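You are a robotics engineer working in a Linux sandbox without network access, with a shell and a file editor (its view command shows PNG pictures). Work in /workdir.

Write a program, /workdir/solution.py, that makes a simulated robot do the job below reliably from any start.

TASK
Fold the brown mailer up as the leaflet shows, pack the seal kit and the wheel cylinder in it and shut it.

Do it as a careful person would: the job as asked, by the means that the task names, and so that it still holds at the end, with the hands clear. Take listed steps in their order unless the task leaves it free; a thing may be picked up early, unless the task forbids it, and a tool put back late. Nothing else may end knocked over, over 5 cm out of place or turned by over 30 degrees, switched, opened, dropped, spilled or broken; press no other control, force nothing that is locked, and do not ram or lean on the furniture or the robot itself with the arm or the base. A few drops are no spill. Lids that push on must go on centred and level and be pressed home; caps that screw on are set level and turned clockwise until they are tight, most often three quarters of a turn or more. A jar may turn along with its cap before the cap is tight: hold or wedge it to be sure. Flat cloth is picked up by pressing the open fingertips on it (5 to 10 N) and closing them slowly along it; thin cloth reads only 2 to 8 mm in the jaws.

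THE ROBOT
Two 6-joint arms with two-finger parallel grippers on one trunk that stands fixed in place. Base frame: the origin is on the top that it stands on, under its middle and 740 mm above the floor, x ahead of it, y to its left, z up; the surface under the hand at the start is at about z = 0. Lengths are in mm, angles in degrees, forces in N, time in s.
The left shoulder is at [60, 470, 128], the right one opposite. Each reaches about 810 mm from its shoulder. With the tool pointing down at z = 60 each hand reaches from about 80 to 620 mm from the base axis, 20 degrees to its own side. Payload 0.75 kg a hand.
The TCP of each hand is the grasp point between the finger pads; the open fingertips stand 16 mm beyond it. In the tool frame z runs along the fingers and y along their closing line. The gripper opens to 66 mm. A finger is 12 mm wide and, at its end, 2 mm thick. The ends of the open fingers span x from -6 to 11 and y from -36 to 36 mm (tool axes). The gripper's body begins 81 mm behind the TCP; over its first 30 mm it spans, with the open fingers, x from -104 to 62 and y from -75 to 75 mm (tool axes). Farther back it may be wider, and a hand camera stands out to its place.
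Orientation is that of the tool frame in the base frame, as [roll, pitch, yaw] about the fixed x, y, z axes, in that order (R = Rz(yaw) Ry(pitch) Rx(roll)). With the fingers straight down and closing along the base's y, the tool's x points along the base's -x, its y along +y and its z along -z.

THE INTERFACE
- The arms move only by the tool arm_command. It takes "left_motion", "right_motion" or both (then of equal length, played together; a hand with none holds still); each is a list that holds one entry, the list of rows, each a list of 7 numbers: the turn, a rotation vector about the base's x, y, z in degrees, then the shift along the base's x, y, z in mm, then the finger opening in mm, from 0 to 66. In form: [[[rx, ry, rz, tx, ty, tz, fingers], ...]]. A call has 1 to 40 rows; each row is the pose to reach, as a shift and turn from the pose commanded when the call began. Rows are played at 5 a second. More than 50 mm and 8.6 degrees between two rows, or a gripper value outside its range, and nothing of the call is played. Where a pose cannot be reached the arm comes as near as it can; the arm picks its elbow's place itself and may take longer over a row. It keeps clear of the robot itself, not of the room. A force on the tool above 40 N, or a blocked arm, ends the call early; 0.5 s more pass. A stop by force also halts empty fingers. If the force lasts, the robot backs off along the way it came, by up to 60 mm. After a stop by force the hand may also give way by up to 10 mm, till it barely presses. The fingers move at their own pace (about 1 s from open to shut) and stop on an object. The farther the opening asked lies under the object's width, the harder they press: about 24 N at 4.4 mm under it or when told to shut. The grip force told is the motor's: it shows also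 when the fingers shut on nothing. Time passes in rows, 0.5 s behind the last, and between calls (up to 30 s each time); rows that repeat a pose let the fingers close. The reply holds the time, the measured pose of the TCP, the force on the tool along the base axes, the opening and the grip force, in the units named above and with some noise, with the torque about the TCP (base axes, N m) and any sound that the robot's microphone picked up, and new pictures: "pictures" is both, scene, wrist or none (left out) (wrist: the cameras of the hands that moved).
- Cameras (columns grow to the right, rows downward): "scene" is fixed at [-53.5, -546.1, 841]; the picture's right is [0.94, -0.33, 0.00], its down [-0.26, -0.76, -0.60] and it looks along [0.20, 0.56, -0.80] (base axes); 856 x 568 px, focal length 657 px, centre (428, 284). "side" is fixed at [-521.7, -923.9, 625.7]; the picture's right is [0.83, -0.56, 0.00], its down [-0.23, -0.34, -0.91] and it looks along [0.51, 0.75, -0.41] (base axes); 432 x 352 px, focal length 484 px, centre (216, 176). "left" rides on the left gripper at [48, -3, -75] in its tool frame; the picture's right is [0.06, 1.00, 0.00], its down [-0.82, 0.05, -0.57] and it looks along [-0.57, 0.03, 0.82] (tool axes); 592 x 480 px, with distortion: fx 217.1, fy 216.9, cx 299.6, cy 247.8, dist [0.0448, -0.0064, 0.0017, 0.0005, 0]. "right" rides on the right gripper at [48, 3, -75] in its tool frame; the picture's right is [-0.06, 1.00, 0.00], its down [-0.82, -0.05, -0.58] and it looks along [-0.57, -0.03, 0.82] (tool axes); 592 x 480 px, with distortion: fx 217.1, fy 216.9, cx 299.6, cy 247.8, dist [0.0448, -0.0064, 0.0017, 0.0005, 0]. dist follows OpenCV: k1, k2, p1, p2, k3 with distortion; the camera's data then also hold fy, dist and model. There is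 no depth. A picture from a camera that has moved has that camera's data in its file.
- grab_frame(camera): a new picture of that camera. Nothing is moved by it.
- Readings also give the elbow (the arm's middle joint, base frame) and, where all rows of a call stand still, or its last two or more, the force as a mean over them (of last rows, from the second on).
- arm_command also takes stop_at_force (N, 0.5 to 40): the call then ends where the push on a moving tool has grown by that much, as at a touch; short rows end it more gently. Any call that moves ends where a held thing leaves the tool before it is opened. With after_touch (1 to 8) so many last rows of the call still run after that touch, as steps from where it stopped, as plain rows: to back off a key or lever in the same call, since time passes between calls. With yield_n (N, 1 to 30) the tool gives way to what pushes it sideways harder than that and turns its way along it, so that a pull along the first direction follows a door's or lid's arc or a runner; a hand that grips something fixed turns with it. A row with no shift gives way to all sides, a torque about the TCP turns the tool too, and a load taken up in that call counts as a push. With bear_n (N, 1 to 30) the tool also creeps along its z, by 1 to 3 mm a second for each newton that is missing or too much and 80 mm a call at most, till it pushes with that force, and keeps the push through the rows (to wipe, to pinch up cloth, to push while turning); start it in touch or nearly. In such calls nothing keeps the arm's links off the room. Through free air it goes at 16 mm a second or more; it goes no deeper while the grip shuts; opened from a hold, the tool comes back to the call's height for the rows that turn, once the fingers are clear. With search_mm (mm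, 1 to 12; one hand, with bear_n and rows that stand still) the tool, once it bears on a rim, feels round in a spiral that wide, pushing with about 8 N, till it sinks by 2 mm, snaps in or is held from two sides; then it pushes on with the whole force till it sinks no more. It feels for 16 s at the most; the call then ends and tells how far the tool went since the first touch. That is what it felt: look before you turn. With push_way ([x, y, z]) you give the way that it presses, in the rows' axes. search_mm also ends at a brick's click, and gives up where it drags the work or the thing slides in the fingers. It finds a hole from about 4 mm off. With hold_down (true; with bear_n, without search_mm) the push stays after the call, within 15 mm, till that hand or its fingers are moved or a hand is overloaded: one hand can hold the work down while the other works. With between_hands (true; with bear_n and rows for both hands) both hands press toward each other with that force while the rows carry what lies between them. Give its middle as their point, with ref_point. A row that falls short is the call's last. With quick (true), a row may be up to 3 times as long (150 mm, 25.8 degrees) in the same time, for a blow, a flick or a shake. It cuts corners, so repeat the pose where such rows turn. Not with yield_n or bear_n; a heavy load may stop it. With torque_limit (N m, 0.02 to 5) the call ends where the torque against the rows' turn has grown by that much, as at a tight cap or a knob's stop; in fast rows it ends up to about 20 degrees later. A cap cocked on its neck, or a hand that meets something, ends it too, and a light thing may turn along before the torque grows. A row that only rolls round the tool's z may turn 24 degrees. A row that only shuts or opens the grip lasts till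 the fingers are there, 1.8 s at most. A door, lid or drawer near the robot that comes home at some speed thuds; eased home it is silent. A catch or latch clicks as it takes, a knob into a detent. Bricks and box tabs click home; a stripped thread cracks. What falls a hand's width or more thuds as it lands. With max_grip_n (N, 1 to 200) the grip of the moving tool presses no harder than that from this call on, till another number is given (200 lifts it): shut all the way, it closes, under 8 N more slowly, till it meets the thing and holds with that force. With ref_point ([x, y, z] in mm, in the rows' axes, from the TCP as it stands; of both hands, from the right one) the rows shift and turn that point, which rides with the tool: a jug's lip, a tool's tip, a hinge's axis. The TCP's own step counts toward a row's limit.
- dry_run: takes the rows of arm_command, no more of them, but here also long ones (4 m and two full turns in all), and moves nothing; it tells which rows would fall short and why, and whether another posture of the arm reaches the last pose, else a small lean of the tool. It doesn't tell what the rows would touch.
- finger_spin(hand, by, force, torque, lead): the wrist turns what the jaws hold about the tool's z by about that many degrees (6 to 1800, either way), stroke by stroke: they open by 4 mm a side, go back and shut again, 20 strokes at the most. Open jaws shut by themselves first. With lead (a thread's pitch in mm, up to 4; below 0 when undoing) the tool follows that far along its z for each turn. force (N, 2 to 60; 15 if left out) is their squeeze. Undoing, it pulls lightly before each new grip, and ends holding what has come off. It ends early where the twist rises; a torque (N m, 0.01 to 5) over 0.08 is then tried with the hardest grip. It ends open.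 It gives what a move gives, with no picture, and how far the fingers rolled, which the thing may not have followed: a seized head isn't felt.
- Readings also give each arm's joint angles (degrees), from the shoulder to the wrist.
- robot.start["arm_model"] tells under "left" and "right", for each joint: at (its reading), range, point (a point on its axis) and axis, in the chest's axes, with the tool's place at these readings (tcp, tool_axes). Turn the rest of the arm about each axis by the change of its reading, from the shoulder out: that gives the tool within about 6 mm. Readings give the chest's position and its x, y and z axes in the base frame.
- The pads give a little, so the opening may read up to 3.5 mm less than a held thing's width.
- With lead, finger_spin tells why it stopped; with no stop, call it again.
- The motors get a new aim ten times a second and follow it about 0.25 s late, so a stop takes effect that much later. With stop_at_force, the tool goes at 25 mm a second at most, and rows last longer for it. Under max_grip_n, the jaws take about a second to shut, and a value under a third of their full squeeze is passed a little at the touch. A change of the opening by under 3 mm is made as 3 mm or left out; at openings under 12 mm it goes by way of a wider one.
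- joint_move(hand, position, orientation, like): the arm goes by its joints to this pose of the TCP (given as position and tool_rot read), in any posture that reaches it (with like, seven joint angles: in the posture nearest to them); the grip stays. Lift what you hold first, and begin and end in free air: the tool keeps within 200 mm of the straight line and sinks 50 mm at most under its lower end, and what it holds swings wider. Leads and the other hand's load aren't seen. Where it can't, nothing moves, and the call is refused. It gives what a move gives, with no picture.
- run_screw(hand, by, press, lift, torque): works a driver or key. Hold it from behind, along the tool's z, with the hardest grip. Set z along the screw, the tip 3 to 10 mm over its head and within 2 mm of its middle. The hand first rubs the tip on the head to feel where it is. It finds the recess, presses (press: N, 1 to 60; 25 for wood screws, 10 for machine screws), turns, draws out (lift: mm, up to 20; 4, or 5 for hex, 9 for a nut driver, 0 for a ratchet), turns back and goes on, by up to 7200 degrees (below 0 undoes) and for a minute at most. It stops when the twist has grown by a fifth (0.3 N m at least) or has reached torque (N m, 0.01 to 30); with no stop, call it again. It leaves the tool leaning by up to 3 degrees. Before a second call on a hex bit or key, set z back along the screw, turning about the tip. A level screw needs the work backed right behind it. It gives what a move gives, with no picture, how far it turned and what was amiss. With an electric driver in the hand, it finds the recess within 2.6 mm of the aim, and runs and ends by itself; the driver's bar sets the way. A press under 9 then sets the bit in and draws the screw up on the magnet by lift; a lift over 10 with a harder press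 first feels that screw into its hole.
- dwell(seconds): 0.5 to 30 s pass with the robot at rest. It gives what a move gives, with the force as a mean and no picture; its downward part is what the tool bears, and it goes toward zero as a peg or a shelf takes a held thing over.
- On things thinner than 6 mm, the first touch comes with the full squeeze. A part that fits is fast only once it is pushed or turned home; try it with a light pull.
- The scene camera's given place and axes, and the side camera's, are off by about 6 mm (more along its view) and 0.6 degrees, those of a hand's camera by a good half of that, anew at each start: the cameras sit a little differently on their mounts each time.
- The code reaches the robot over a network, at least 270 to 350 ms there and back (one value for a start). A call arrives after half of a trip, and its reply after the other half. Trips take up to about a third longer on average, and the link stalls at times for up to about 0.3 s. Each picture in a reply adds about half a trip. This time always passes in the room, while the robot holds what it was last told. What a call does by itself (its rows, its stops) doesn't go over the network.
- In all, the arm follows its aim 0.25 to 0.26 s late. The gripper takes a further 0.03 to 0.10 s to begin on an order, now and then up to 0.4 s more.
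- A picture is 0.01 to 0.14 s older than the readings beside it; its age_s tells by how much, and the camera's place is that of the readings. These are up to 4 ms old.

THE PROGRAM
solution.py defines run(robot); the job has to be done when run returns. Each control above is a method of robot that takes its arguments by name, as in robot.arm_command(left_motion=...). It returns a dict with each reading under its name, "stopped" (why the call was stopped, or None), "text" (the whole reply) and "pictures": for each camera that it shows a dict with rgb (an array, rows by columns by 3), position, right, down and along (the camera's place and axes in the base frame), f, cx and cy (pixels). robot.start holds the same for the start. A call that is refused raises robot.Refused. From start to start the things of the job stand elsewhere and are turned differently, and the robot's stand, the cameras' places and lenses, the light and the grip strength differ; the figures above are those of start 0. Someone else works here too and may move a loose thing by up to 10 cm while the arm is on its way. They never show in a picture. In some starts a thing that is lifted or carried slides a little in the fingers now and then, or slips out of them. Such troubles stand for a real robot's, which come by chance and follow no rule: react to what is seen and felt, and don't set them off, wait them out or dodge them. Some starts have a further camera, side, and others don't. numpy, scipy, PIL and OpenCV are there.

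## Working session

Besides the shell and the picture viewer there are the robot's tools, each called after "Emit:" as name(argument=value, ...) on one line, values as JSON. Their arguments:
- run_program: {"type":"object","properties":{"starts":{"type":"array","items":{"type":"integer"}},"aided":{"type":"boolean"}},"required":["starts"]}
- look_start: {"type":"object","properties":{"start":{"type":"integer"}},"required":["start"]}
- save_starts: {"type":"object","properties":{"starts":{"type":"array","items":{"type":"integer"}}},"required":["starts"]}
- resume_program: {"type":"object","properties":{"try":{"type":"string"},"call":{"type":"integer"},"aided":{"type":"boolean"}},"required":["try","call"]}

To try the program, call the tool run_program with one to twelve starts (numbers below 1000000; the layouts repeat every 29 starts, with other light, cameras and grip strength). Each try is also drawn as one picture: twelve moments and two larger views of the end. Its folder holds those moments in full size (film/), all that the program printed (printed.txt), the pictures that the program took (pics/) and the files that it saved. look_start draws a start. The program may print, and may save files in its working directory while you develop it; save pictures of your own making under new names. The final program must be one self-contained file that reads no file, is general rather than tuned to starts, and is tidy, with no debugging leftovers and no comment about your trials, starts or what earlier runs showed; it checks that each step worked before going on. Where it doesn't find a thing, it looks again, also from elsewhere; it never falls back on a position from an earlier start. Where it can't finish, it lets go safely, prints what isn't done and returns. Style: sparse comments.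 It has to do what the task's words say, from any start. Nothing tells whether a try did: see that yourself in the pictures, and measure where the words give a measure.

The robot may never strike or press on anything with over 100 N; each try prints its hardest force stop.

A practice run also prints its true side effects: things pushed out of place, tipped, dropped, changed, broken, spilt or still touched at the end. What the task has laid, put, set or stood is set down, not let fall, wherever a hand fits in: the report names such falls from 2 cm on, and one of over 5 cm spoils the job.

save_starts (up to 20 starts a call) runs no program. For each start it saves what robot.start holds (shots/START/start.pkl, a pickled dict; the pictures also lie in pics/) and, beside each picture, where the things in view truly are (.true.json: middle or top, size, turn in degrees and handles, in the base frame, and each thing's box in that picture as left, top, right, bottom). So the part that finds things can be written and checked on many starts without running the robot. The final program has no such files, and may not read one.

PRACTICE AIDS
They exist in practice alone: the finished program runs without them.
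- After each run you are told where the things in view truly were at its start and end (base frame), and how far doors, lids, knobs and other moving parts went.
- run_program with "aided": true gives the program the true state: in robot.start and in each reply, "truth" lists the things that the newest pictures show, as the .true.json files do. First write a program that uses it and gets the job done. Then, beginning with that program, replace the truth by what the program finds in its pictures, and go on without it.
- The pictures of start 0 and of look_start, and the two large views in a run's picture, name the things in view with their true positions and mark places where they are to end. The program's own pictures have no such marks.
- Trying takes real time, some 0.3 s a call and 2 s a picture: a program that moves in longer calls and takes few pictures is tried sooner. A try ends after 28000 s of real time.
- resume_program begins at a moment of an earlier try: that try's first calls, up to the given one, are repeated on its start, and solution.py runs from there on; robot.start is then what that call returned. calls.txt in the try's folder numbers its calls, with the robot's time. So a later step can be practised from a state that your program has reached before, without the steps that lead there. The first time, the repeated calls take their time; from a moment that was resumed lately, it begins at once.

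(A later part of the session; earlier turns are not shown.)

```bash
cd /workdir; cat dev/see.py dev/act.py
```

```text
def survey():
    """Points along the panels' edges with their outward normals, a map of the flat blank, and which crease moves which panel."""
    rim, chart, moves = [], np.full((500, 500), -1, np.int16), np.eye(len(PANELS), dtype=bool)
    for k, (parent, _, _, shape) in enumerate(PANELS.values()):
        shape = np.array(shape, float); cv2.fillPoly(chart, [np.int32((shape + CHART) * 16)], k, shift=4)
        sense = np.sign(cv2.contourArea(np.float32(shape), True))
        for a, b in zip(shape, np.roll(shape, -1, 0)):
            length = np.linalg.norm(b - a); t = (b - a) / length; n = int(length / 6.5)
            rim += [(k, *(a + t * length * (i + .5) / n), t[1] * sense, -t[0] * sense) for i in range(n)]
        if parent: moves[:, k] |= moves[:, list(PANELS).index(parent)]
    rim = np.array(rim); return rim[:, 0].astype(int), rim[:, 1:3], rim[:, 3:], chart, moves
CHART = A(170, 250)
RIM_PANEL, RIM_AT, RIM_OUT, PANEL_MAP, MOVES = survey()
CREASE_AT = np.array([(*p[1], 1.5) for p in PANELS.values()])
CREASE_WAY = np.array([(p[2][1], -p[2][0], 0) for p in PANELS.values()], float)
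def twists(axes, points):
    """Shift and turn, per degree, of turns about axes through points."""
    return np.radians(np.c_[np.cross(points, axes), axes])
def free_twists(R, p): return np.r_[np.c_[R.T, np.zeros((3, 3))], twists(R.T, p)]
class Guess:
    """Unknowns, with what is expected of them."""
    def __init__(s, mean, doubt):
        s.mean = np.array(mean, float); s.x = s.mean.copy(); s.doubt = np.zeros_like(s.x) + doubt; s.left = s.doubt.copy()
def layout(place, bends):
    """The frames of all panels."""
    m = Mailer(); m.p, m.yaw, m.angle = A(*place[:2], 0), place[2], dict(zip(PANELS, bends))
    return [np.array(k) for k in zip(*m.frames().values())]
class View:
    """A picture without distortion. rig holds the errors of joints, foot and mount, own what is left of them in this picture."""
    def __init__(s, c, rig, hand, hidden, slack):
        U, _, V = np.linalg.svd(np.array([c['right'], c['down'], c['along']], float).T); R, p = U @ V, np.array(c['position'], float)
        s.K = np.array([[c['f'], 0, c['cx']], [0, c.get('fy', c['f']), c['cy']], [0, 0, 1.]]); s.rgb = np.asarray(c['rgb'])
        s.mask = np.zeros(s.rgb.shape[:2], np.uint8)
        if 'dist' in c:
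            flat = cv2.undistort(np.dstack([s.rgb, s.mask + 255]), s.K, np.array(c['dist'], float)); s.rgb, s.mask = flat[..., :3].copy(), cv2.dilate(np.uint8(flat[..., 3] < 255), None)
        s.rig, s.hand, s.hidden, s.own = rig, hand, hidden, Guess(np.zeros(6), np.repeat(slack, 3))
        if hand: s.q = hand.q(); p0, R0 = hand.kin.fk(s.q); R, p = R0.T @ R, (p - p0) @ R0
        s.mount = R, p; s.update()
        light = cv2.GaussianBlur(np.log(s.rgb.astype(np.float32) + 10), (0, 0), .6)
        for hull in hidden: s.cover(hull)
        s.img = np.dstack([light.mean(2), 2.5 * (light[..., 0] - light[..., 2]), np.full_like(light[..., 0], .5)]); s.img[s.mask > 0] = np.nan
    def update(s):
        R, p = s.mount; R, p = rotv(s.rig.x[15:]) @ R, p + s.rig.x[12:15]; Rt, pivot, joints = np.eye(3), A(200, 100, 0), np.zeros((12, 6))
        if s.hand:
            pt, Rt, J, at = s.hand.kin.warped(s.rig.x).fk(s.q, True); R, p, pivot, joints = Rt @ R, pt + Rt @ p, pt + Rt @ TIP, np.r_[twists(J[3:].T, at), free_twists(np.eye(3), at[0])]
        Q = rotv(s.own.x[3:]); s.R, s.p = Q @ R, Q @ (p - pivot) + pivot + s.own.x[:3]
        s.twists = np.r_[joints, free_twists(Rt, s.p), free_twists(np.eye(3), pivot)]; s.M = s.R @ s.K.T
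    def pixel(s, P):
        Q = (P - s.p) @ s.M; return np.where(Q[..., 2:] > 8, Q[..., :2] / np.maximum(Q[..., 2:], 8), -99)
    def rays(s, q): return np.concatenate([q, np.ones_like(q[..., :1])], -1) @ np.linalg.inv(s.M)
    def at(s, q): return cv2.remap(s.img, np.float32(q), None, cv2.INTER_LINEAR, borderValue=(np.nan,) * 3)
    def cover(s, hull):
        Q = (hull - s.p) @ s.M; a, b = Q[Q[:, 2] > 8][:, None], Q[Q[:, 2] <= 8][None]
        Q = np.r_[a[:, 0], (a + (b - a) * (a[..., 2:] - 8) / (a[..., 2:] - b[..., 2:])).reshape(-1, 3)]
        if len(Q): cv2.fillConvexPoly(s.mask, cv2.convexHull(np.int32(Q[:, :2] / Q[:, 2:])), 1)
    def cast(s, F, rays):
        """The panel that each ray meets first (or -1), and how far along."""
        eye = np.einsum('kji,kj->ki', F[0], s.p - F[1]); D = rays @ F[0]
        far = ((3 * (eye[:, 2] > 1.5) - eye[:, 2])[:, None] / (D[..., 2] + 1e-9))
        u, v = (np.clip(eye[:, i, None] + far * D[..., i] + CHART[i] + .5, 0, 499).astype(int) for i in (0, 1))
        far = np.where((PANEL_MAP[v, u] == np.arange(len(eye))[:, None]) & (far > 0), far, np.inf); first = far.min(0)
        return np.where(first < np.inf, far.argmin(0), -1), first
    def edges(s, F, panels=None):
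        """The edges that face the camera: panel, place, way across the line of sight, and whether anything but card lies behind."""
        side = ((s.p - F[1]) * F[0][:, :, 2]).sum(1) > 1.5; i = slice(None) if panels is None else panels[RIM_PANEL]; k = RIM_PANEL[i]; R = F[0][k]
        P = np.einsum('nij,nj->ni', R, np.c_[RIM_AT[i], 3 * side[k]]) + F[1][k]; out = np.einsum('nij,nj->ni', R[:, :, :2], RIM_OUT[i]); ray = P - s.p
        across = unit(np.cross(ray, np.cross(out, R[:, :, 2]))); slant = (across * out).sum(1); across *= np.sign(slant)[:, None]
        hit, far = (x.reshape(2, -1) for x in s.cast(F, np.r_[ray - 2.5 * out, ray + 5 * across]))
        flush = (hit[1] >= 0) & (np.abs((F[0][hit[1], :, 2] * R[:, :, 2]).sum(1)) > .9) & (side[hit[1]] == side[k])
        keep = (hit[0] == k) & (np.abs(slant) > .15) & ~flush & ((far[1] - 1) * np.linalg.norm(ray, axis=1) > -9)
        return k[keep], P[keep], across[keep], hit[1][keep] < 0
    def learn(s, F=None):
        """Rates each pixel as card by its colour, from where card is expected, or else as brighter and browner than the table."""
        q = grid(range(2, s.img.shape[1], 6), range(2, s.img.shape[0], 6)); c = s.at(q[None])[0]; rays = s.rays(q); seen = np.isfinite(c[:, 0])
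        spot = s.p - rays * (s.p[2] / np.minimum(rays[:, 2:], -1e-3)); near = seen & (np.linalg.norm(spot[:, :2] - (230, 50), axis=1) < (700 if s.hand else 430)) & (spot[:, 0] > -40)
        img = np.nan_to_num(s.img[..., :2])
        if near.sum() < 50: return
        if F is None:
            tone = np.percentile(c[near, 1], 60); wood = near & (c[:, 1] > tone - .4); d = img - np.percentile(c[wood, :2], 40, axis=0)
            s.img[..., 2] = np.clip(d[..., 0] * 1.6 + d[..., 1] * 1., 0, 1) * (d[..., 1] > -.4); return
        card = seen & (s.cast(F, rays)[0] >= 0); cell = np.clip((img - (2.3, -1)) * (16, 14), 0, 63).astype(np.uint8); cells = cell[np.int32(q[:, 1]), np.int32(q[:, 0])].astype(int) @ (64, 1)
        count = lambda pick: cv2.GaussianBlur(np.float32(np.bincount(cells[pick], minlength=4096).reshape(64, 64)), (0, 0), 1.)
        yes, no = count(card), count(near & ~card); s.img[..., 2] = ((yes + .01) / (yes + no + .03))[cell[..., 0], cell[..., 1]]
def edginess(inner, outer, open_):
    """How well two colours fit an edge of card, from 0 to 1."""
    step = np.minimum(np.hypot(inner[..., 0] - outer[..., 0], inner[..., 1] - outer[..., 1]) / .3, 1)
    return step * inner[..., 2] * np.where(open_, 1 - outer[..., 2], .5)
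def place_search(views, place, bends, reach, step, about):
    """Tries shifts and turns all round a place. Returns the best."""
    n = np.ceil(np.divide(reach, step)); H = grid(*(np.arange(-k, k + 1) * d for k, d in zip(n[[0, 0, 1]], A(*step)[[0, 0, 1]]))); F = layout(place, bends); score = 0
    turns, which = np.unique(H[:, 2], return_inverse=True); Q = np.array([Rz(a) for a in turns]); shift = (H * (1, 1, 0) + about)[:, None]
    for v in views:
        _, P, across, open_ = (x[::2] for x in v.edges(F)); gap = np.maximum(.7 * step[0], 1.5 * np.linalg.norm(P - v.p, axis=1, keepdims=True) / v.K[0, 0])
        if not len(P): continue
        inner, outer = (v.at(v.pixel(((P + k * gap * across - about) @ Q.transpose(0, 2, 1))[which] + shift)) for k in (-1, 1))
        score = score + np.nansum(edginess(inner, outer, open_) - .12, 1)
    h = H[np.argmax(score - 2 * ((H / A(*reach)[[0, 0, 1]]) ** 2).sum(1))]
    return A(*(Rz(h[2]) @ (A(*place[:2], 0) - about) + about + h * (1, 1, 0))[:2], place[2] + h[2])
def bend_search(views, place, bends, j):
    """Tries the angles of one crease."""
    def score(a):
        bends.x[j] = a; F = layout(place, bends.x); total = -((a - bends.mean[j]) / bends.doubt[j]) ** 2 / 2
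        for v in views:
            _, P, across, open_ = v.edges(F, MOVES[j])
            if len(P): total += np.nansum(edginess(*v.at(v.pixel(P + 3.5 * A(-1, 1)[:, None, None] * across)), open_) - .12)
        return total
    n = int(bends.doubt[j] * .8); bends.x[j] = max(bends.mean[j] + np.arange(-n, n + 1) * 3.5, key=score)
def match(v, F, reach):
    """Looks for each edge within reach (mm) of where it should be. Keeps in the view: panel, point, normal, offset along it, weight."""
    k, P, across, open_ = v.edges(F); q = v.pixel(P); seen = np.isfinite(v.at(q[None])[0, :, 0]) if len(P) else np.zeros(0, bool)
    k, P, across, open_, q = (x[seen] for x in (k, P, across, open_, q)); v.found = None
    if len(P) < 3: return
    tangent = v.pixel(P + unit(np.cross(across, P - v.p))) - q; n = unit(tangent[:, ::-1] * (1, -1)); scale = ((v.pixel(P + across) - q) * n).sum(1); n *= np.sign(scale)[:, None]
    scale = np.clip(np.abs(scale), .7, 2); tap = .5 * np.maximum(scale, 1); t = np.arange(-2 * reach - 8, 2 * reach + 9.)
    line = q[:, None] + (n * tap[:, None])[:, None] * t[:, None]; c = sum(v.at(line + d * unit(tangent)[:, None] * scale[:, None, None]) for d in (-2, 0, 2)) / 3
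    slope = np.hypot(*(c[:, 2:, :2] - c[:, :-2, :2]).transpose(2, 0, 1) * A(1, .5)[:, None, None]); slope = (slope[:, 5:-7] + 2 * slope[:, 6:-6] + slope[:, 7:-5]) / 4
    wide = (c[:, :-4] + c[:, 2:-2] + c[:, 4:]) / 3; fit = edginess(wide[:, :-12], wide[:, 12:], open_[:, None])
    peak = (slope[:, 1:-1] >= slope[:, :-2]) & (slope[:, 1:-1] > slope[:, 2:]); off = t[8:-8] * tap[:, None]
    rate = np.nan_to_num(fit * peak * np.sqrt(np.minimum(slope[:, 1:-1] / .25, 1))); best = (rate * np.exp(-.6 * (off / scale[:, None] / reach) ** 2)).argmax(1); i = np.arange(len(P))
    a, b, c = (slope[i, best + d] for d in range(3)); off = off[i, best] + np.nan_to_num(tap * .5 * (a - c) / np.minimum(a - 2 * b + c, -1e-6))
    v.found = dict(k=k, at=np.einsum('nji,nj->ni', F[0][k], P - F[1][k]), n=n, goal=(q * n).sum(1) + off, w=np.clip(rate[i, best] / .3 - .15, 0, 1), scale=scale,
                   clear=np.isfinite(fit[:, fit.shape[1] // 2]), open=open_)
def solve(views, bends, tol, rounds=3):
    """Robust least squares for all unknowns that the views hang on. tol is the misfit, in mm, from which a point counts less."""
    views = [v for v in views if v.found]; blocks = list(dict.fromkeys([bends] + [g for v in views for g in (v.place, v.rig, v.own)]))
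    ends = np.cumsum([len(g.x) for g in blocks]); cols = {g: np.arange(e - len(g.x), e) for g, e in zip(blocks, ends)}
    for _ in range(rounds):
        H = np.diag(np.concatenate([g.doubt ** -2. for g in blocks])); rhs = H @ np.concatenate([g.mean - g.x for g in blocks]); frames = {}
        for v in views:
            F = frames[v.place] = frames.get(v.place) or layout(v.place.x, bends.x); f = v.found; k = f['k']
            P = np.einsum('nij,nj->ni', F[0][k], f['at']) + F[1][k]; q = v.pixel(P); along = (q * f['n']).sum(1)
            g = (f['n'] @ v.M[:, :2].T - along[:, None] * v.M[:, 2]) / np.maximum((P - v.p) @ v.M[:, 2:], 8) / f['scale'][:, None]; g = np.c_[g, np.cross(P, g)]
            creases = twists(np.einsum('kij,kj->ki', F[0], CREASE_WAY), np.einsum('kij,kj->ki', F[0], CREASE_AT) + F[1])
            J = np.c_[g @ creases.T * MOVES[:, k].T, g @ free_twists(np.eye(3), F[1][0])[[0, 1, 5]].T, -g @ v.twists.T]
            f['miss'] = miss = (f['goal'] - along) / f['scale']; w = f['w'] / (1 + (miss / tol) ** 2) ** 2 / tol ** 2
            c = np.concatenate([cols[x] for x in (bends, v.place, v.rig, v.own)]); H[np.ix_(c, c)] += J.T @ (J * w[:, None]); rhs[c] += J.T @ (w * miss)
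        C = np.linalg.inv(H); d = C @ rhs
        for g in blocks: g.x = g.x + d[cols[g]]; g.left = np.sqrt(np.diag(C))[cols[g]]
        for v in views: v.update()
    return C, cols
def refine(views, bends, reaches):
    for reach in reaches:
        for v in views: match(v, layout(v.place.x, bends.x), reach)
        solve(views, bends, max(reach / 2.5, .9))
def support(views, panels=None):
    """How many of the edge points in view were found where they belong, and how many were in view."""
    good = seen = 0
    for f in (v.found for v in views if v.found):
        pick = f['clear'] & (True if panels is None else panels[f['k']]); hit = (f['w'] > .25) & (np.abs(f['miss']) < 1.6)
        good += int((pick & hit).sum()); seen += int((pick & (hit | f['open'])).sum())
    return good, seen
FINGER = np.array([(x, y, z) for z, xs, ys in ((17.5, (-7, 11), (-1.5, 4)), (-36, (-24, 24), (1, 29)), (-53, (-30, 30), (2, 35)), (-75, (-30, 30), (2, 35))) for x in xs for y in ys], float)
def rod(a, b, r): return np.vstack([p + r * grid(*[(-1, 1)] * 3) for p in (a, b)])
def bulk(h, own):
    """Convex shapes round a hand and its arm. Its own camera sees only the fingers."""
    p, R, _, at = h.real.fk(h.q(), True); shape = FINGER + (0 if own else 3) * np.sign(FINGER - FINGER.mean(0))
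    parts = [(shape + (0, h.width() / 2, 0)) * (1, k, 1) for k in (-1, 1)]
    if not own: parts += [grid((-38, 30), (-80, 80), (-110, -70)), grid((25, 66), (-14, 14), (-100, -68)), grid((-120, 38), (-36, 36), (-155, -90)), grid((-38, 38), (-38, 38), (-235, -105))]
    return [x @ R.T + p for x in parts] + ([] if own else [rod(at[4], at[2], 36), rod(at[2], at[1], 36), rod(at[1], at[0] * (1, 1, 0), 55)])
POLE = [rod(A(0, 0, 40), A(0, 0, 50), 42), rod(A(-5, 0, 90), A(-100, 0, 650), 20)]
def find_flat(v, guess, reach):
    """Fits the flat blank to one picture, whose camera may be some degrees off. Tells whether it fits."""
    flat = Guess(np.zeros(len(PANELS)), 1e-3); rig, slack = v.rig, v.own.doubt; v.rig = Guess(rig.x, 1e-3); v.own.doubt = np.repeat((8., 3.), 3); x = guess; v.learn()
    for span, step in ([(reach, (25, 10))] if reach[0] > 50 else []) + [((40, 12), (8, 3))]: x = place_search([v], x, flat.x, span, step, A(*x[:2], 0) + Rz(x[2]) @ A(50, 0, 0))
    v.place = Guess(x, (20, 20, 6)); refine([v], flat, (14, 9)); v.learn(layout(v.place.x, flat.x)); refine([v], flat, (6, 4, 3))
    good, seen = support([v]); v.rig, v.own.doubt = rig, slack
    return good > max(45, .7 * seen)
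def calibrate(views, place):
    """Finds the errors of joints and camera mounts from pictures that were each fitted to the flat blank."""
    flat = Guess(np.zeros(len(PANELS)), 1e-3)
    for v in views: v.place = place; v.found['w'] = v.found['w'] * (np.abs(v.found['miss']) < 2); v.own.x = np.zeros(6); v.update()
    for tol in (30, 8, 3, 1): solve(views, flat, tol, 2)
    return flat
def take_view(b, name, slack):
    hand = {'left': b.L, 'right': b.R}.get(name); hidden = POLE + [x for h in (b.L, b.R) for x in bulk(h, h is hand)]
    return View(b.call('grab_frame', camera=name)['pictures'][name], b.rigs[name], hand, hidden, slack)
ARM_DOUBT = A(3, 3, 3, 3, 3, 3, 2, 2.5, 2, .45, .6, .1, 3, 3, 3, .4, .4, .4)
SCENE_DOUBT = np.r_[np.full(12, 1e-3), 8, 8, 8, .6, .6, .6]
def pad(R, width): return finger(R, -UP, width)
def finger(R, way, width):
    """The tip of the finger that lies toward a way."""
    return TIP + A(0, width / 2, 0) * np.sign(R[:, 1] @ way + 1e-9)
def corners(R, width): return (grid((-6, 11), (-width / 2 - 2, width / 2 + 2), (16,)) - TIP) @ R.T
def sole(R, width=0):
    """The lowest point of the fingertips, from their middle."""
    C = corners(R, width); w = np.exp(C[:, 2].min() - C[:, 2]); return A(*(w @ C / w.sum())[:2], C[:, 2].min())
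def give(h):
    """How far the arm yields upward, in mm per N."""
    return .1 + .9 * (np.linalg.norm((h.tip() - h.kin.point[0])[:2]) / 600) ** 2
def travel(b, h, *poses, grip=0, off=TIP):
    for p, R in poses: b.go({h: h.swing(p, R, grip, off)}, off=off, hold=0)
def touch(b, h, p, R, off):
    """Sets a fingertip lightly on the table."""
    p = p + ((R @ (off - TIP))[2] - sole(R, h.grip)[2]) * UP
    b.go({h: [(p + 20 * UP, R), (p + 9 * UP,)]}, off=off, speed=8)
    b.settle({h: (p + 6 * UP, R)}, off=off, n=2)
    b.go({h: [(p - max(2, 3 * give(h)) * UP,)]}, off=off, speed=4)
    for _ in range(4):
        z = h.tip(off)[2]; b.go({h: [(h.aimed(off)[0] - 1.5 * UP,)]}, off=off)
        if z - h.tip(off)[2] < .4: break
    log('  touch', h.name[0], 'z %.1f give %.2f pen %.1f' % (h.tip(off)[2] - p[2], give(h), (h.tip(off) - h.aimed(off)[0])[2]), 'F', h.get('force'))
def hold(b, goals, force, tag):
    """Presses on the card with the fingertips."""
    low = {h: p - sole(R, h.grip) for h, (p, R) in goals.items()}
    b.go({h: [(low[h] + 24 * UP, goals[h][1]), (low[h] + 8 * UP,)] for h in goals}, speed=14)
    b.settle({h: (low[h] + 5 * UP, goals[h][1]) for h in goals}, tol=2, n=1)
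    b.go({h: [(low[h],)] for h in goals}, speed=4, hold=0); b.press(goals, force, tag)
    for h in goals: log('  hold', h.name[0], b.box.local(h.tip() - low[h] + b.box.p), 'F', h.get('force'))
def let_go(b, hands, by=60):
    hands = [h for h in hands if h in b.holds]
    if hands: b.go({h: [(h.tip() + 25 * UP,), (h.tip() + 25 * UP - (by - 25) * h.true()[1][:, 2],)] for h in hands}, speed=20, hold=0)
    for h in hands: b.resync(h)
def back_out(b, h):
    """Draws a hand that is near the work back along its fingers."""
    for _ in range(3):
        p, R = h.true(); b.holds.pop(h, None)
        if p[2] > 230 or np.linalg.norm(p - b.box.p) > 260 and p[2] > 90: break
        try:
            if h.get('gripper_force') > 4 and h.width() > 2: b.go({h: [(None, None, min(66, h.width() + 14))]}, hold=3, max_grip_n=200)
            b.go({h: [(h.tip() - 25 * R[:, 2],), (h.tip() - 75 * R[:, 2] + 10 * UP,)]}, speed=12, max_grip_n=200); break
        except Blocked: continue
    b.resync(h)
def follow(b, h, way, off=TIP, most=28, near=2.5, tries=3):
    """Goes through poses under load, one at a time, and leads by what the arm has yielded so far."""
    lag = np.zeros(3)
    for k, (p, *rest) in enumerate(way + way[-1:] * tries):
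        b.go({h: [(p + lag, *rest)]}, speed=9, off=off, hold=0); lack = p - h.tip(off)
        if k >= len(way) - 1: log('    lack', lack @ Rz(b.box.yaw), 'lag', lag @ Rz(b.box.yaw), 'F', (h.get('force') @ Rz(b.box.yaw)).round(), 'other', (b.L if h is b.R else b.R).get('force').round())
        if k >= len(way) - 1 and np.linalg.norm(lack) < near: break
        lag = lag + .85 * lack; lag *= min(1, most / np.linalg.norm(lag))
def steer(b, h, way):
    """Like follow, but with time for the fingers at each pose."""
    lag = np.zeros(3)
    for p, *rest in way:
        b.go({h: [(p + lag, *rest)]}, speed=10); lag += .7 * (p - h.tip()); peek(b, 'steer', h.name)
    return lag
def arc(at, a0, a1, step=9): return [at(a) for a in np.linspace(a0, a1, int(abs(a1 - a0) / step) + 2)[1:]]
def blend(m, a0, a1, R0, R1): return lambda a: m.aim(*(A(*R0) + (A(*R1) - R0) * np.clip((a - a0) / (a1 - a0), 0, 1)))
FLANKS = np.array([(x, y * (2 + .44 * d), -d) for d in np.arange(0, 60, 1.) for x in (min(-8, -5 - .33 * d), max(9, 5 + .33 * d)) for y in (-1, 1)])
def face(m, name, u, v, R, top=99, inner=False):
    """Where the shut fingertips are when they, or their flanks up to top above them, bear on a panel's outer (or inner) face, for each angle of its crease."""
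    _, _, out, shape = PANELS[name]; rest = max(np.dot(shape, out)) - np.dot((u, v), out)
    def at(a, **others):
        F, t = m.frames(**{name: a}, **others)[name]; n = F[:, 2] * (-1 if inner else 1); Q = R(a) if callable(R) else R; P = FLANKS @ Q.T
        return F @ A(u, v, 3 * inner) + t - n * (P @ n)[(P @ F @ A(*out, 0) < rest) & (P[:, 2] < top)].max(), Q
    return at
def clasp(b, h, pose):
    """Takes an upright wall in the jaws from above."""
    p, Q = pose(); travel(b, h, (p - 80 * Q[:, 2], Q), grip=40); look(b); p, Q = pose()
    b.settle({h: (p - 45 * Q[:, 2], Q)}, n=2); b.go({h: [(p,)]}, speed=12); b.settle({h: (p, Q)}, n=1, tol=2); b.go({h: [(None, None, 0)]}, hold=6)
def unclasp(b, h):
    b.go({h: [(None, None, 36)]}, hold=3); b.go({h: [(h.tip() - 80 * h.true()[1][:, 2],)]}, speed=15, hold=0); b.resync(h)
def carry(b, h, pose, x, y, yaw):
    """Slides the mailer to a place by one of its walls."""
    m = b.box
    for k in range(4):
        if abs(yaw - m.yaw) < 2.5 + k and np.linalg.norm(A(x, y, 0) - m.p) < 6 + 2 * k: return
        clasp(b, h, pose); before = A(*m.p[:2], m.yaw); R = Rz(yaw - m.yaw); goal = A(x, y, 1.5) + R @ (h.tip() - m.p), R @ h.aimed()[1]
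        b.go({h: [goal]}, speed=14, turn=3.5); b.settle({h: goal}, n=1, tol=2); show(b, 'carried', h); unclasp(b, h); look(b, place=A(x, y, yaw), was=before)
    raise Failed
class Side:
    """The mailer as seen for the work on one side. Figures are given for the right one and mirrored for the left."""
    def __init__(s, b, end):
        s.m, s.end, s.k = b.box, end, 1 if end == 'R' else -1; s.work, s.hold = (b.R, b.L)[::s.k]
    def n(s, name): return name if name in PANELS else name + s.end
    def all(s, **angles): return {s.n(k): a for k, a in angles.items()}
    def at(s, u, v, z): return s.m.at(u, v * s.k, z)
    def way(s, u, v, z): return s.m.way(u, v * s.k, z)
    def aim(s, heading, tilt, roll): return s.m.aim(heading * s.k, tilt, roll * s.k)
    def on(s, name, u, v, z=1.5, **angles): return s.m.on(s.n(name), u, v * s.k, z, **s.all(**angles))
    def face(s, name, u, v, R, **kw): return face(s.m, s.n(name), u, v * s.k, R, **kw)
    def angle(s, name): return s.m.angle[s.n(name)]
```

```bash
cd /workdir; sed -n 1,170p dev/job.py
```

```text
TOUR = [((285, 280, 210, 35, 0, -35), (295, 10, 190, 70, 5, -65)), ((195, 215, 135, 180, 55, -150), (135, -50, 100, 115, 15, -85)),
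        ((235, 190, 140, -80, 55, 135), (155, -95, 110, 160, 45, -110)), ((105, 270, 150, -60, 55, -140), (215, -35, 110, 40, 35, 155)),
        ((140, 255, 105, 5, 45, 180), (315, 45, 185, 125, 40, 25)), ((245, 290, 130, -135, 35, -10), (215, -95, 160, 75, 45, -10))]
STATIONS = dict(back=(148, 166, 53), front=(266, 158, 11), R=(236, 162, 8), L=(264, 58, 0))
def start(b):
    """Finds the blank, and from pictures of it the errors of the arms and of the cameras."""
    def overview():
        v = take_view(b, 'scene', (.1, .01)); return v if find_flat(v, A(150, 150, 0), (200, 180)) else None
    for _ in range(3):
        b.rigs = {k: Guess(np.zeros(18), SCENE_DOUBT if k == 'scene' else ARM_DOUBT) for k in ('left', 'right', 'scene')}
        first = overview(); views = [first] if first else []; place = Guess(first.place.x if first else (150, 150, 0), (60, 60, 30))
        for poses in TOUR:
            b.go({h: h.swing(A(*k[:3]), aim(*k[3:]), 66) for h, k in zip(b.hands, poses)}, speed=42, turn=7.8)
            for h in b.hands:
                h.learn(); v = take_view(b, h.name, (.35, .1))
                if find_flat(v, place.x, (40, 12) if views else (200, 180)):
                    if not views: place = Guess(v.place.x, (60, 60, 30))
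                    views.append(v); flat = calibrate(views, place); h.real = h.kin.warped(b.rigs[h.name].x)
                else: log('  tour miss', h.name, support([v]))
        last = first and overview()
        if last and np.abs(last.place.x - place.x).max() > 4 or min(sum(v.hand is h for v in views) for h in b.hands) < 4: log('  again'); continue
        pin(b, place)
        refine(views, flat, (3, 3)); good, seen = support(views)
        if good > .85 * seen: break
    else: raise Failed
    for h in b.hands: h.real = h.kin.warped(b.rigs[h.name].x)
    log('  cal', place.x, good, seen, *(b.rigs[k].x for k in b.rigs), np.sqrt(np.mean([v.own.x ** 2 for v in views], 0)) * 10)
    b.rigs = {k: Guess(g.x, 1e-3) for k, g in b.rigs.items()}; b.box.p, b.box.yaw = A(*place.x[:2], 0), place.x[2]
DEPTH = cv2.distanceTransform(cv2.morphologyEx(np.uint8(PANEL_MAP >= 0), cv2.MORPH_CLOSE, np.ones((5, 5))), cv2.DIST_L2, 5)
def depth(P):
    """How far points lie inside the flat blank's outline."""
    u, v = np.clip(P[..., :2] + CHART, 0, 499).astype(int).T; return DEPTH[v, u].T
def drag(b, x, y, goal, hands, tol):
    """Moves the flat blank with hands that press on it already. It takes two to turn it. It draws back early and goes forward late."""
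    m = b.box
    for _ in range(4):
        yaw = goal if len(hands) > 1 else m.yaw
        if abs(yaw - m.yaw) < tol * .42 and np.linalg.norm(A(x, y, 0) - m.p) < tol or min(depth(m.local(h.tip())) for h in hands) < 11: break
        spot = {h: (m.local(h.tip()), h.aimed()[0] - h.tip()) for h in hands}
        turn, step = (yaw - m.yaw) * 1.12, (A(x, y, 0) - m.p) * 1.05; n = int(max(abs(turn) / 3, np.linalg.norm(step) / 10)) + 1
        pace = lambda t: A(t if turn < 8 else t * t if step[0] > 0 else 1 - (1 - t) ** 3, t, t)
        def at(p, lead, t):
            shift = step * pace(t) + Rz(m.yaw + turn * t) @ p - m.way(*p)
            return m.at(*p) + shift + lead * (1 - t, 1 - t, 1) + unit(shift) * 7 * t,
        before = A(*m.p[:2], m.yaw); b.go({h: [at(*spot[h], k / n) for k in range(1, n + 1)] for h in hands}, bear_n=8, **DOWNWARD); show(b, 'moved', *hands)
        look(b, place=A(x, y, yaw), was=before)
SPOTS = np.array([p for p in grid(range(-100, 260, 10), range(-210, 211, 10), (3,)) if depth(p) > 16])
def turn1(b):
    """Slides the flat blank to where the left hand can get at its flaps."""
    m, L, R = b.box, b.L, b.R; stance = {L: aim(-10, 0, 0), R: aim(108, 30, 0)}; goal = A(*STATIONS['back'])
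    for k in range(10):
        turn = (goal[2] - m.yaw + 180) % 360 - 180; m.yaw = goal[2] - turn
        if abs(turn) < 4 + k / 3 and np.linalg.norm(m.p[:2] - goal[:2]) < 10 + k: return
        for part in [f for f in (1, .7, .5, .3) if abs(turn) * f < 52] + [0]:
            yaw = m.yaw + turn * part; end = A(min(goal[0], 372 - 280 * np.cos(np.radians(max(abs(yaw) - 16, 0)))), goal[1], 0)
            P = np.array([SPOTS @ Rz(m.yaw).T + m.p, SPOTS @ Rz(yaw).T + end]); x, y = P[..., 0], P[..., 1]; slip = (P[1] - P[0]) @ Rz((m.yaw + yaw) / 2)
            safe = np.minimum(depth(SPOTS + .17 * slip), depth(SPOTS + .35 * slip)) > 14
            far = np.linalg.norm(P[..., :2] - L.kin.point[0][:2], axis=2).min(0); left = safe & (far > 215) & ((x > 70) & (x < 280) & (np.hypot(x, y) > 170)).all(0); right = safe & ((x > 135) & (x < 285) & (np.abs(y - 50) < 75)).all(0)
            gap = np.where(left[:, None] & right, (y[:, :, None] - y[:, None]).min(0), 0) if part else -np.linalg.norm(SPOTS[:, None], axis=2) + 999 * left[:, None]
            i, j = np.unravel_index((gap + (gap > 165) * (200 + 1.3 * np.minimum(far, 275)[:, None])).argmax(), gap.shape)
            if gap[i, j] > 165: break
        spots = {L: SPOTS[i], R: SPOTS[j]} if part else {L: SPOTS[i]}; goals = lambda: {h: (m.at(*p), stance[h]) for h, p in spots.items()}; log('  stage', part, end, yaw, *spots.values(), gap[i, j])
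        b.go({h: h.swing(p + 90 * UP, Q, 0) for h, (p, Q) in goals().items()}); before = m.p; look(b)
        if np.linalg.norm(m.p - before) > 15: continue
        try: hold(b, goals(), 6, 'drag'); drag(b, *end[:2], yaw, list(spots), 6 if part == 1 else 14); let_go(b, spots, 70); look(b)
        except Blocked:
            for h in spots: back_out(b, h)
            look(b, place=A(*end[:2], yaw), was=A(*m.p[:2], m.yaw))
    raise Failed
def flip(b, h, hinge, out, length, Q, to=36):
    """Bends a flat flap up: one fingertip presses on the card by the crease, the jaws draw the other against the flap's edge,
    and the hand turns about the crease. Q gives the hand for each tilt."""
    off = pad(Q(15), 66); other = lambda: h.tip(TIP - (off - TIP) * h.width() / 66); mine = lambda: h.tip(TIP + (off - TIP) * h.width() / 66); tilt = 1.8
    def tell(t): log('   ', t, 'out', b.box.local(mine()), 'in', b.box.local(other()), 'tilt %.1f' % tilt, 'F', (h.get('force') @ Rz(b.box.yaw)).round(), 'w', h.width(), h.get('gripper_force'))
    touch(b, h, hinge + out * (length + 2.5), Q(7), off); table = mine()[2]
    force = float(np.interp(give(h), (.3, .6), (11, 14))); p = h.aimed(off)[0] + 2 * UP; b.go({h: [(p, Q(7)), (p - 2 * out, Q(tilt))]}, off=off, hold=0); b.go({h: [(None,)]}, hold=6, bear_n=force, **DOWNWARD); tell('down'); card = other()[2]
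    for _ in range(5):
        miss = mine()[2] - table - max(0, other()[2] - card)
        if -.3 < miss < .4: break
        tilt += (miss - .1) * .7; b.go({h: [(None, Q(tilt))]}, off=2 * TIP - off, hold=2, bear_n=force, **DOWNWARD)
    b.go({h: [(None, None, 45)]}, hold=4, max_grip_n=force * .7); tell('nip')
    p, R = h.true(); pivot = (hinge + 1.5 * UP - p) @ R
    if h.width() > 54.5:
        b.go({h: [(h.aimed(pivot)[0] - 11 * out, Q(tilt - to))]}, off=pivot, turn=4, bear_n=force * .75, hold=0, **DOWNWARD); tell('flip'); peek(b, 'flip', h.name)
    p, R = h.tip(pivot), h.aimed()[1]; rock = lambda a: rotv(out * a) @ R
    b.go({h: [(p + 10 * UP, None, min(66, h.width() + 4)), (p + 17 * UP, rock(14), 66), (p + 22 * UP, rock(-14)), (p + 60 * UP + 14 * out, Q(0))]}, off=pivot, speed=12, hold=0, max_grip_n=200); b.resync(h)
FLAPS = dict(innerR=(A(-28, -160), 90, 63, 90), front=(A(-51.5, -38), 0, 65.1, -90), tuck=(A(216.1, -22), 180, 58.1, 90), innerL=(A(-10, 160), -90, 63, -90))
def raise_edge(b, h, name):
    """Sees to it that a finger fits under the edge of a flap."""
    m = b.box; at, heading, length, roll = FLAPS[name]; roll = roll if h is b.L else -90
    Q = lambda t: m.aim(heading, t, roll); off = pad(Q(15), 66); out = lambda: -m.way(*Rz(heading)[:, 0]); flat = at - length * Rz(heading)[:2, 0]; raised = lambda: m.on(name, *flat, 0)[2] > 6.5
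    if raised(): return
    travel(b, h, (m.at(*flat, 60) + 10 * out(), Q(6)), grip=66, off=off); look(b)
    for _ in range(3):
        flip(b, h, m.at(*at, 0), out(), length, Q); look(b, **{name: 13})
        if raised(): return
    raise Blocked
def scoop(b, h, name, flat, heading, roll, skew=0):
    """Gets the lower finger under the raised edge of a flap."""
    raise_edge(b, h, name); m = b.box; R = m.aim(heading + skew, 40, roll); off = pad(R, 66); out = -m.way(*Rz(heading)[:, 0]); edge = m.on(name, *flat, 0); edge[2] = max(edge[2] * .3 + 1.5, edge[2] - 18)
    travel(b, h, (edge + 12 * out + 60 * UP + 20 * out * (edge[2] > 10), R), grip=66, off=off)
    b.go({h: [(edge + 12 * out + 12 * UP,)]}, off=off, speed=14); b.settle({h: (edge + 10 * out + 5 * UP, R)}, off=off, n=1, tol=0); b.settle({h: (edge + 6 * out, R)}, off=off, n=2); show(b, 'low', h, off=off)
    b.go({h: [(edge - 17 * out,)]}, off=off, speed=6); show(b, 'under', h, off=off)
def flips(b):
    travel(b, b.R, (A(300, -150, 150), aim(90, 20, 0)))
    for name in ('innerR', 'front', 'tuck'): raise_edge(b, b.L, name)
def crease(b, h, name, at, a0, forces):
    """Folds a wall over nearly flat, as its crease springs back by half."""
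    m = b.box; follow(b, h, arc(at, a0, 140), tries=0); p0 = h.tip(); way = m.way(-.3 * PANELS[name][2][0], 0, -.95); angles = np.arange(175, 120, -5)
    try:
        for f in forces:
            b.go({h: [(None,)]}, hold=7, bear_n=f, push_way=[*map(float, way)]); got = np.interp(h.tip()[2], [at(a)[0][2] for a in angles], angles)
            peek(b, 'deep%d' % f, 'scene', **{name: 160}); log('    got', got, 'F', h.get('force'), m.local(h.tip()))
            if got >= 159: break
        h.sunk(h.tip() - p0 + way * (f - 8) * give(h))
    except Blocked: pass
    b.go({h: arc(at, 150, 75, 12)})
def hold_outer(b, u):
    m, R = b.box, b.R; Q = m.aim(85 if u < 0 else 97, 45, 0)
    if b.holding(R, u): return
    let_go(b, [R]); travel(b, R, (m.at(u, -155, 70), Q)); hold(b, {R: (m.at(u, -141, 3), Q)}, 18, u); look(b)
def chain(a): return dict(back=a, lid=a * .2, tuck=12)
def back_up(b):
    m, L = b.box, b.L; hold_outer(b, -8); scoop(b, L, 'tuck', (274.2, -22), 180, 90); Q = L.aimed()[1]; off = pad(Q, 66); at = lambda a: (m.on('tuck', 254, -22, 0, **chain(a)), Q)
    b.go({L: arc(at, m.angle['back'] + 2, 58, 6)}, off=off, speed=15); peek(b, 'up', 'scene', **chain(58))
    b.go({L: arc(at, 58, 22, 6) + [(at(20)[0] + m.way(45, 0, 0),)]}, off=off, speed=20); look(b, back=27, lid=1, tuck=10)
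def back_over(b):
    m, L = b.box, b.L; hold_outer(b, -8); Q = m.aim(180, 48, 180); k = dict(m.angle); a0 = max(66, k['back'] - 6)
    at = lambda a: face(m, 'back', np.interp(a, (95, 135), (104, 124)), -60, blend(m, 110, 170, (180, 48, 180), (180, 32, 180)))(a)
    if k['back'] < 62:
        lift = lambda t: face(m, 'tuck', 243 + 19 * t, -22, Q)(k['tuck'], back=k['back'] - 3 + (67 - k['back']) * t, lid=k['lid'] + 12 * t); p = lift(0)[0]
        travel(b, L, (p + m.way(24, 0, 6), Q)); b.go({L: [lift(t) for t in np.linspace(0, 1, 7)]}, speed=15); peek(b, 'up', 'scene', **chain(62))
    else: travel(b, L, (at(a0)[0] + m.way(50, 0, 10), Q))
    b.go({L: [at(a0)]}, speed=12); peek(b, 'down', 'scene', back=66, lid=8, tuck=10)
    crease(b, L, 'back', at, a0, (20, 23, 25, 26)); b.go({L: [(at(75)[0] + m.way(30, 0, 0),)]}); b.resync(L); look(b, back=93, lid=1, bearL=-38, bearR=-38)
def turn2(b):
    m, L, R = b.box, b.L, b.R; let_go(b, [R], 70); travel(b, R, (A(270, -110, 150), aim(90, 30, 0)))
    pose = lambda: (m.on('tuck', 250, 5), rotv(m.way(0, 90 - m.angle['back'] - m.angle['lid'] - m.angle['tuck'], 0)) @ m.aim(-90, 20, 180))
    if L.tip()[2] < 200: travel(b, L, (m.at(130, -30, 250), m.aim(-150, 20, 180)), (m.at(90, 20, 290), pose()[1]))
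    carry(b, L, pose, *STATIONS['front']); travel(b, L, (m.at(-110, 40, 230), m.aim(-45, 10, 180)), grip=36)
def front_up(b):
    m, L = b.box, b.L; hold_outer(b, 6); scoop(b, L, 'front', (-116.6, -38), 0, -90, skew=-18); Q = L.aimed()[1]; off = pad(Q, 66); at = lambda a: (m.on('front', -100, -38, -5 * min(a / 45, 1), front=a), Q)
    follow(b, L, arc(at, 5, 92), off, tries=0); peek(b, 'up', 'scene', front=90)
    b.go({L: arc(at, 92, 40) + [(at(40)[0] + m.way(-30, 10, 5),), (at(40)[0] + m.way(-30, 10, 40),)]}, off=off); look(b, front=48)
def front_over(b):
    m, L = b.box, b.L; hold_outer(b, 6); at = lambda a: face(m, 'front', np.interp(a, (95, 135), (-104, -111)), -62, blend(m, 60, 170, (-32, 42, -160), (-26, 30, -160)))(a); a0 = max(m.angle['front'] - 3, 35); p, Q = at(a0)
    travel(b, L, (p + m.way(-22, 15, 50), Q), (p + m.way(-22, 5, 3), Q)); b.go({L: [(p,)]}, speed=12); peek(b, 'ready')
    crease(b, L, 'front', at, a0, (22, 24, 25, 26)); b.go({L: [(at(75)[0] + m.way(-20, 10, 60),)]}); b.resync(L); look(b, front=93, fearL=-38, fearR=-38)
def hold_in(b, s, v, force):
    """Straddles the front wall and presses on the floor with the inner finger."""
    h = s.hold; Q = s.aim(-108, 30, 198) if s.k > 0 else s.aim(-136, 12, 198); p = s.at(-22 if s.k > 0 else -28, v, 3); off = finger(Q, s.way(1, 0, 0), 66)
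    if b.holding(h, v): return
    if h in b.holds: b.go({h: [(h.tip() + 25 * UP,)]}, speed=15); b.resync(h)
    else: travel(b, h, (p + s.way(-75, 40, 100), Q), (p + 80 * UP, Q), grip=66, off=off)
    hold(b, {h: (p, Q)}, force, v); look(b)
def hold_ears(b, s): hold_in(b, s, *((5, 20) if s.k > 0 else (47, 20)))
def hold_side(b, s): hold_in(b, s, *((40, 18) if s.k > 0 else (47, 20)))
def hold_left(b):
    m = b.box; let_go(b, [b.R], 70); travel(b, b.R, (A(270, -110, 150), aim(90, 30, 0)))
    carry(b, b.L, lambda: (m.on('front', -92, 15), rotv(m.way(0, m.angle['front'] - 90, 0)) @ m.aim(-90, 25, 180)), *STATIONS['R'])
def sweep(b, s, name, e, stance, more=()):
    """Sweeps an ear round from the side with the inner face of one finger, low down, so that its wall does not lean."""
    h = s.work; hold_ears(b, s)
    def at(a, r, z, w):
        Q = stance(a); side = finger(Q, s.way(e, 0, 0), w) - TIP
        return s.at(e * (51.5 - r * np.sin(np.radians(a))), -88 - r * np.cos(np.radians(a)), z) - Q @ side, Q, w
    p, Q, _ = at(-68, 45, 17, 60); travel(b, h, (p + s.way(-15 * e, -70, 50), Q), (p + s.way(0, -40, 8), Q), grip=60); b.go({h: [(p,)]}, speed=12); peek(b, 'ready')
    way = [at(*k) for k in ((-50, 26, 17, 60), (-20, 24, 17, 60), (5, 26, 17, 44), (25, 30, 19, 28), (42, 33, 21, 28), (58, 34, 23, 28), (74, 34, 25, 28), (90, 34, 27, 28), *more)]
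    follow(b, h, way, tries=1, most=10); peek(b, 'ear', 'scene', **{s.n(name): 145 if more else 90})
    b.go({h: way[:6:-1] + ([(s.at(-22, -102, 30),), (s.at(-25, -130, 90),)] if more else [(s.at(15 * e, -125, 27),), (s.at(10 * e, -170, 70),)])}, speed=20); look(b, **(s.all(fear=85, front=80 if s.k > 0 else 88) if more else s.all(bear=48)))
```

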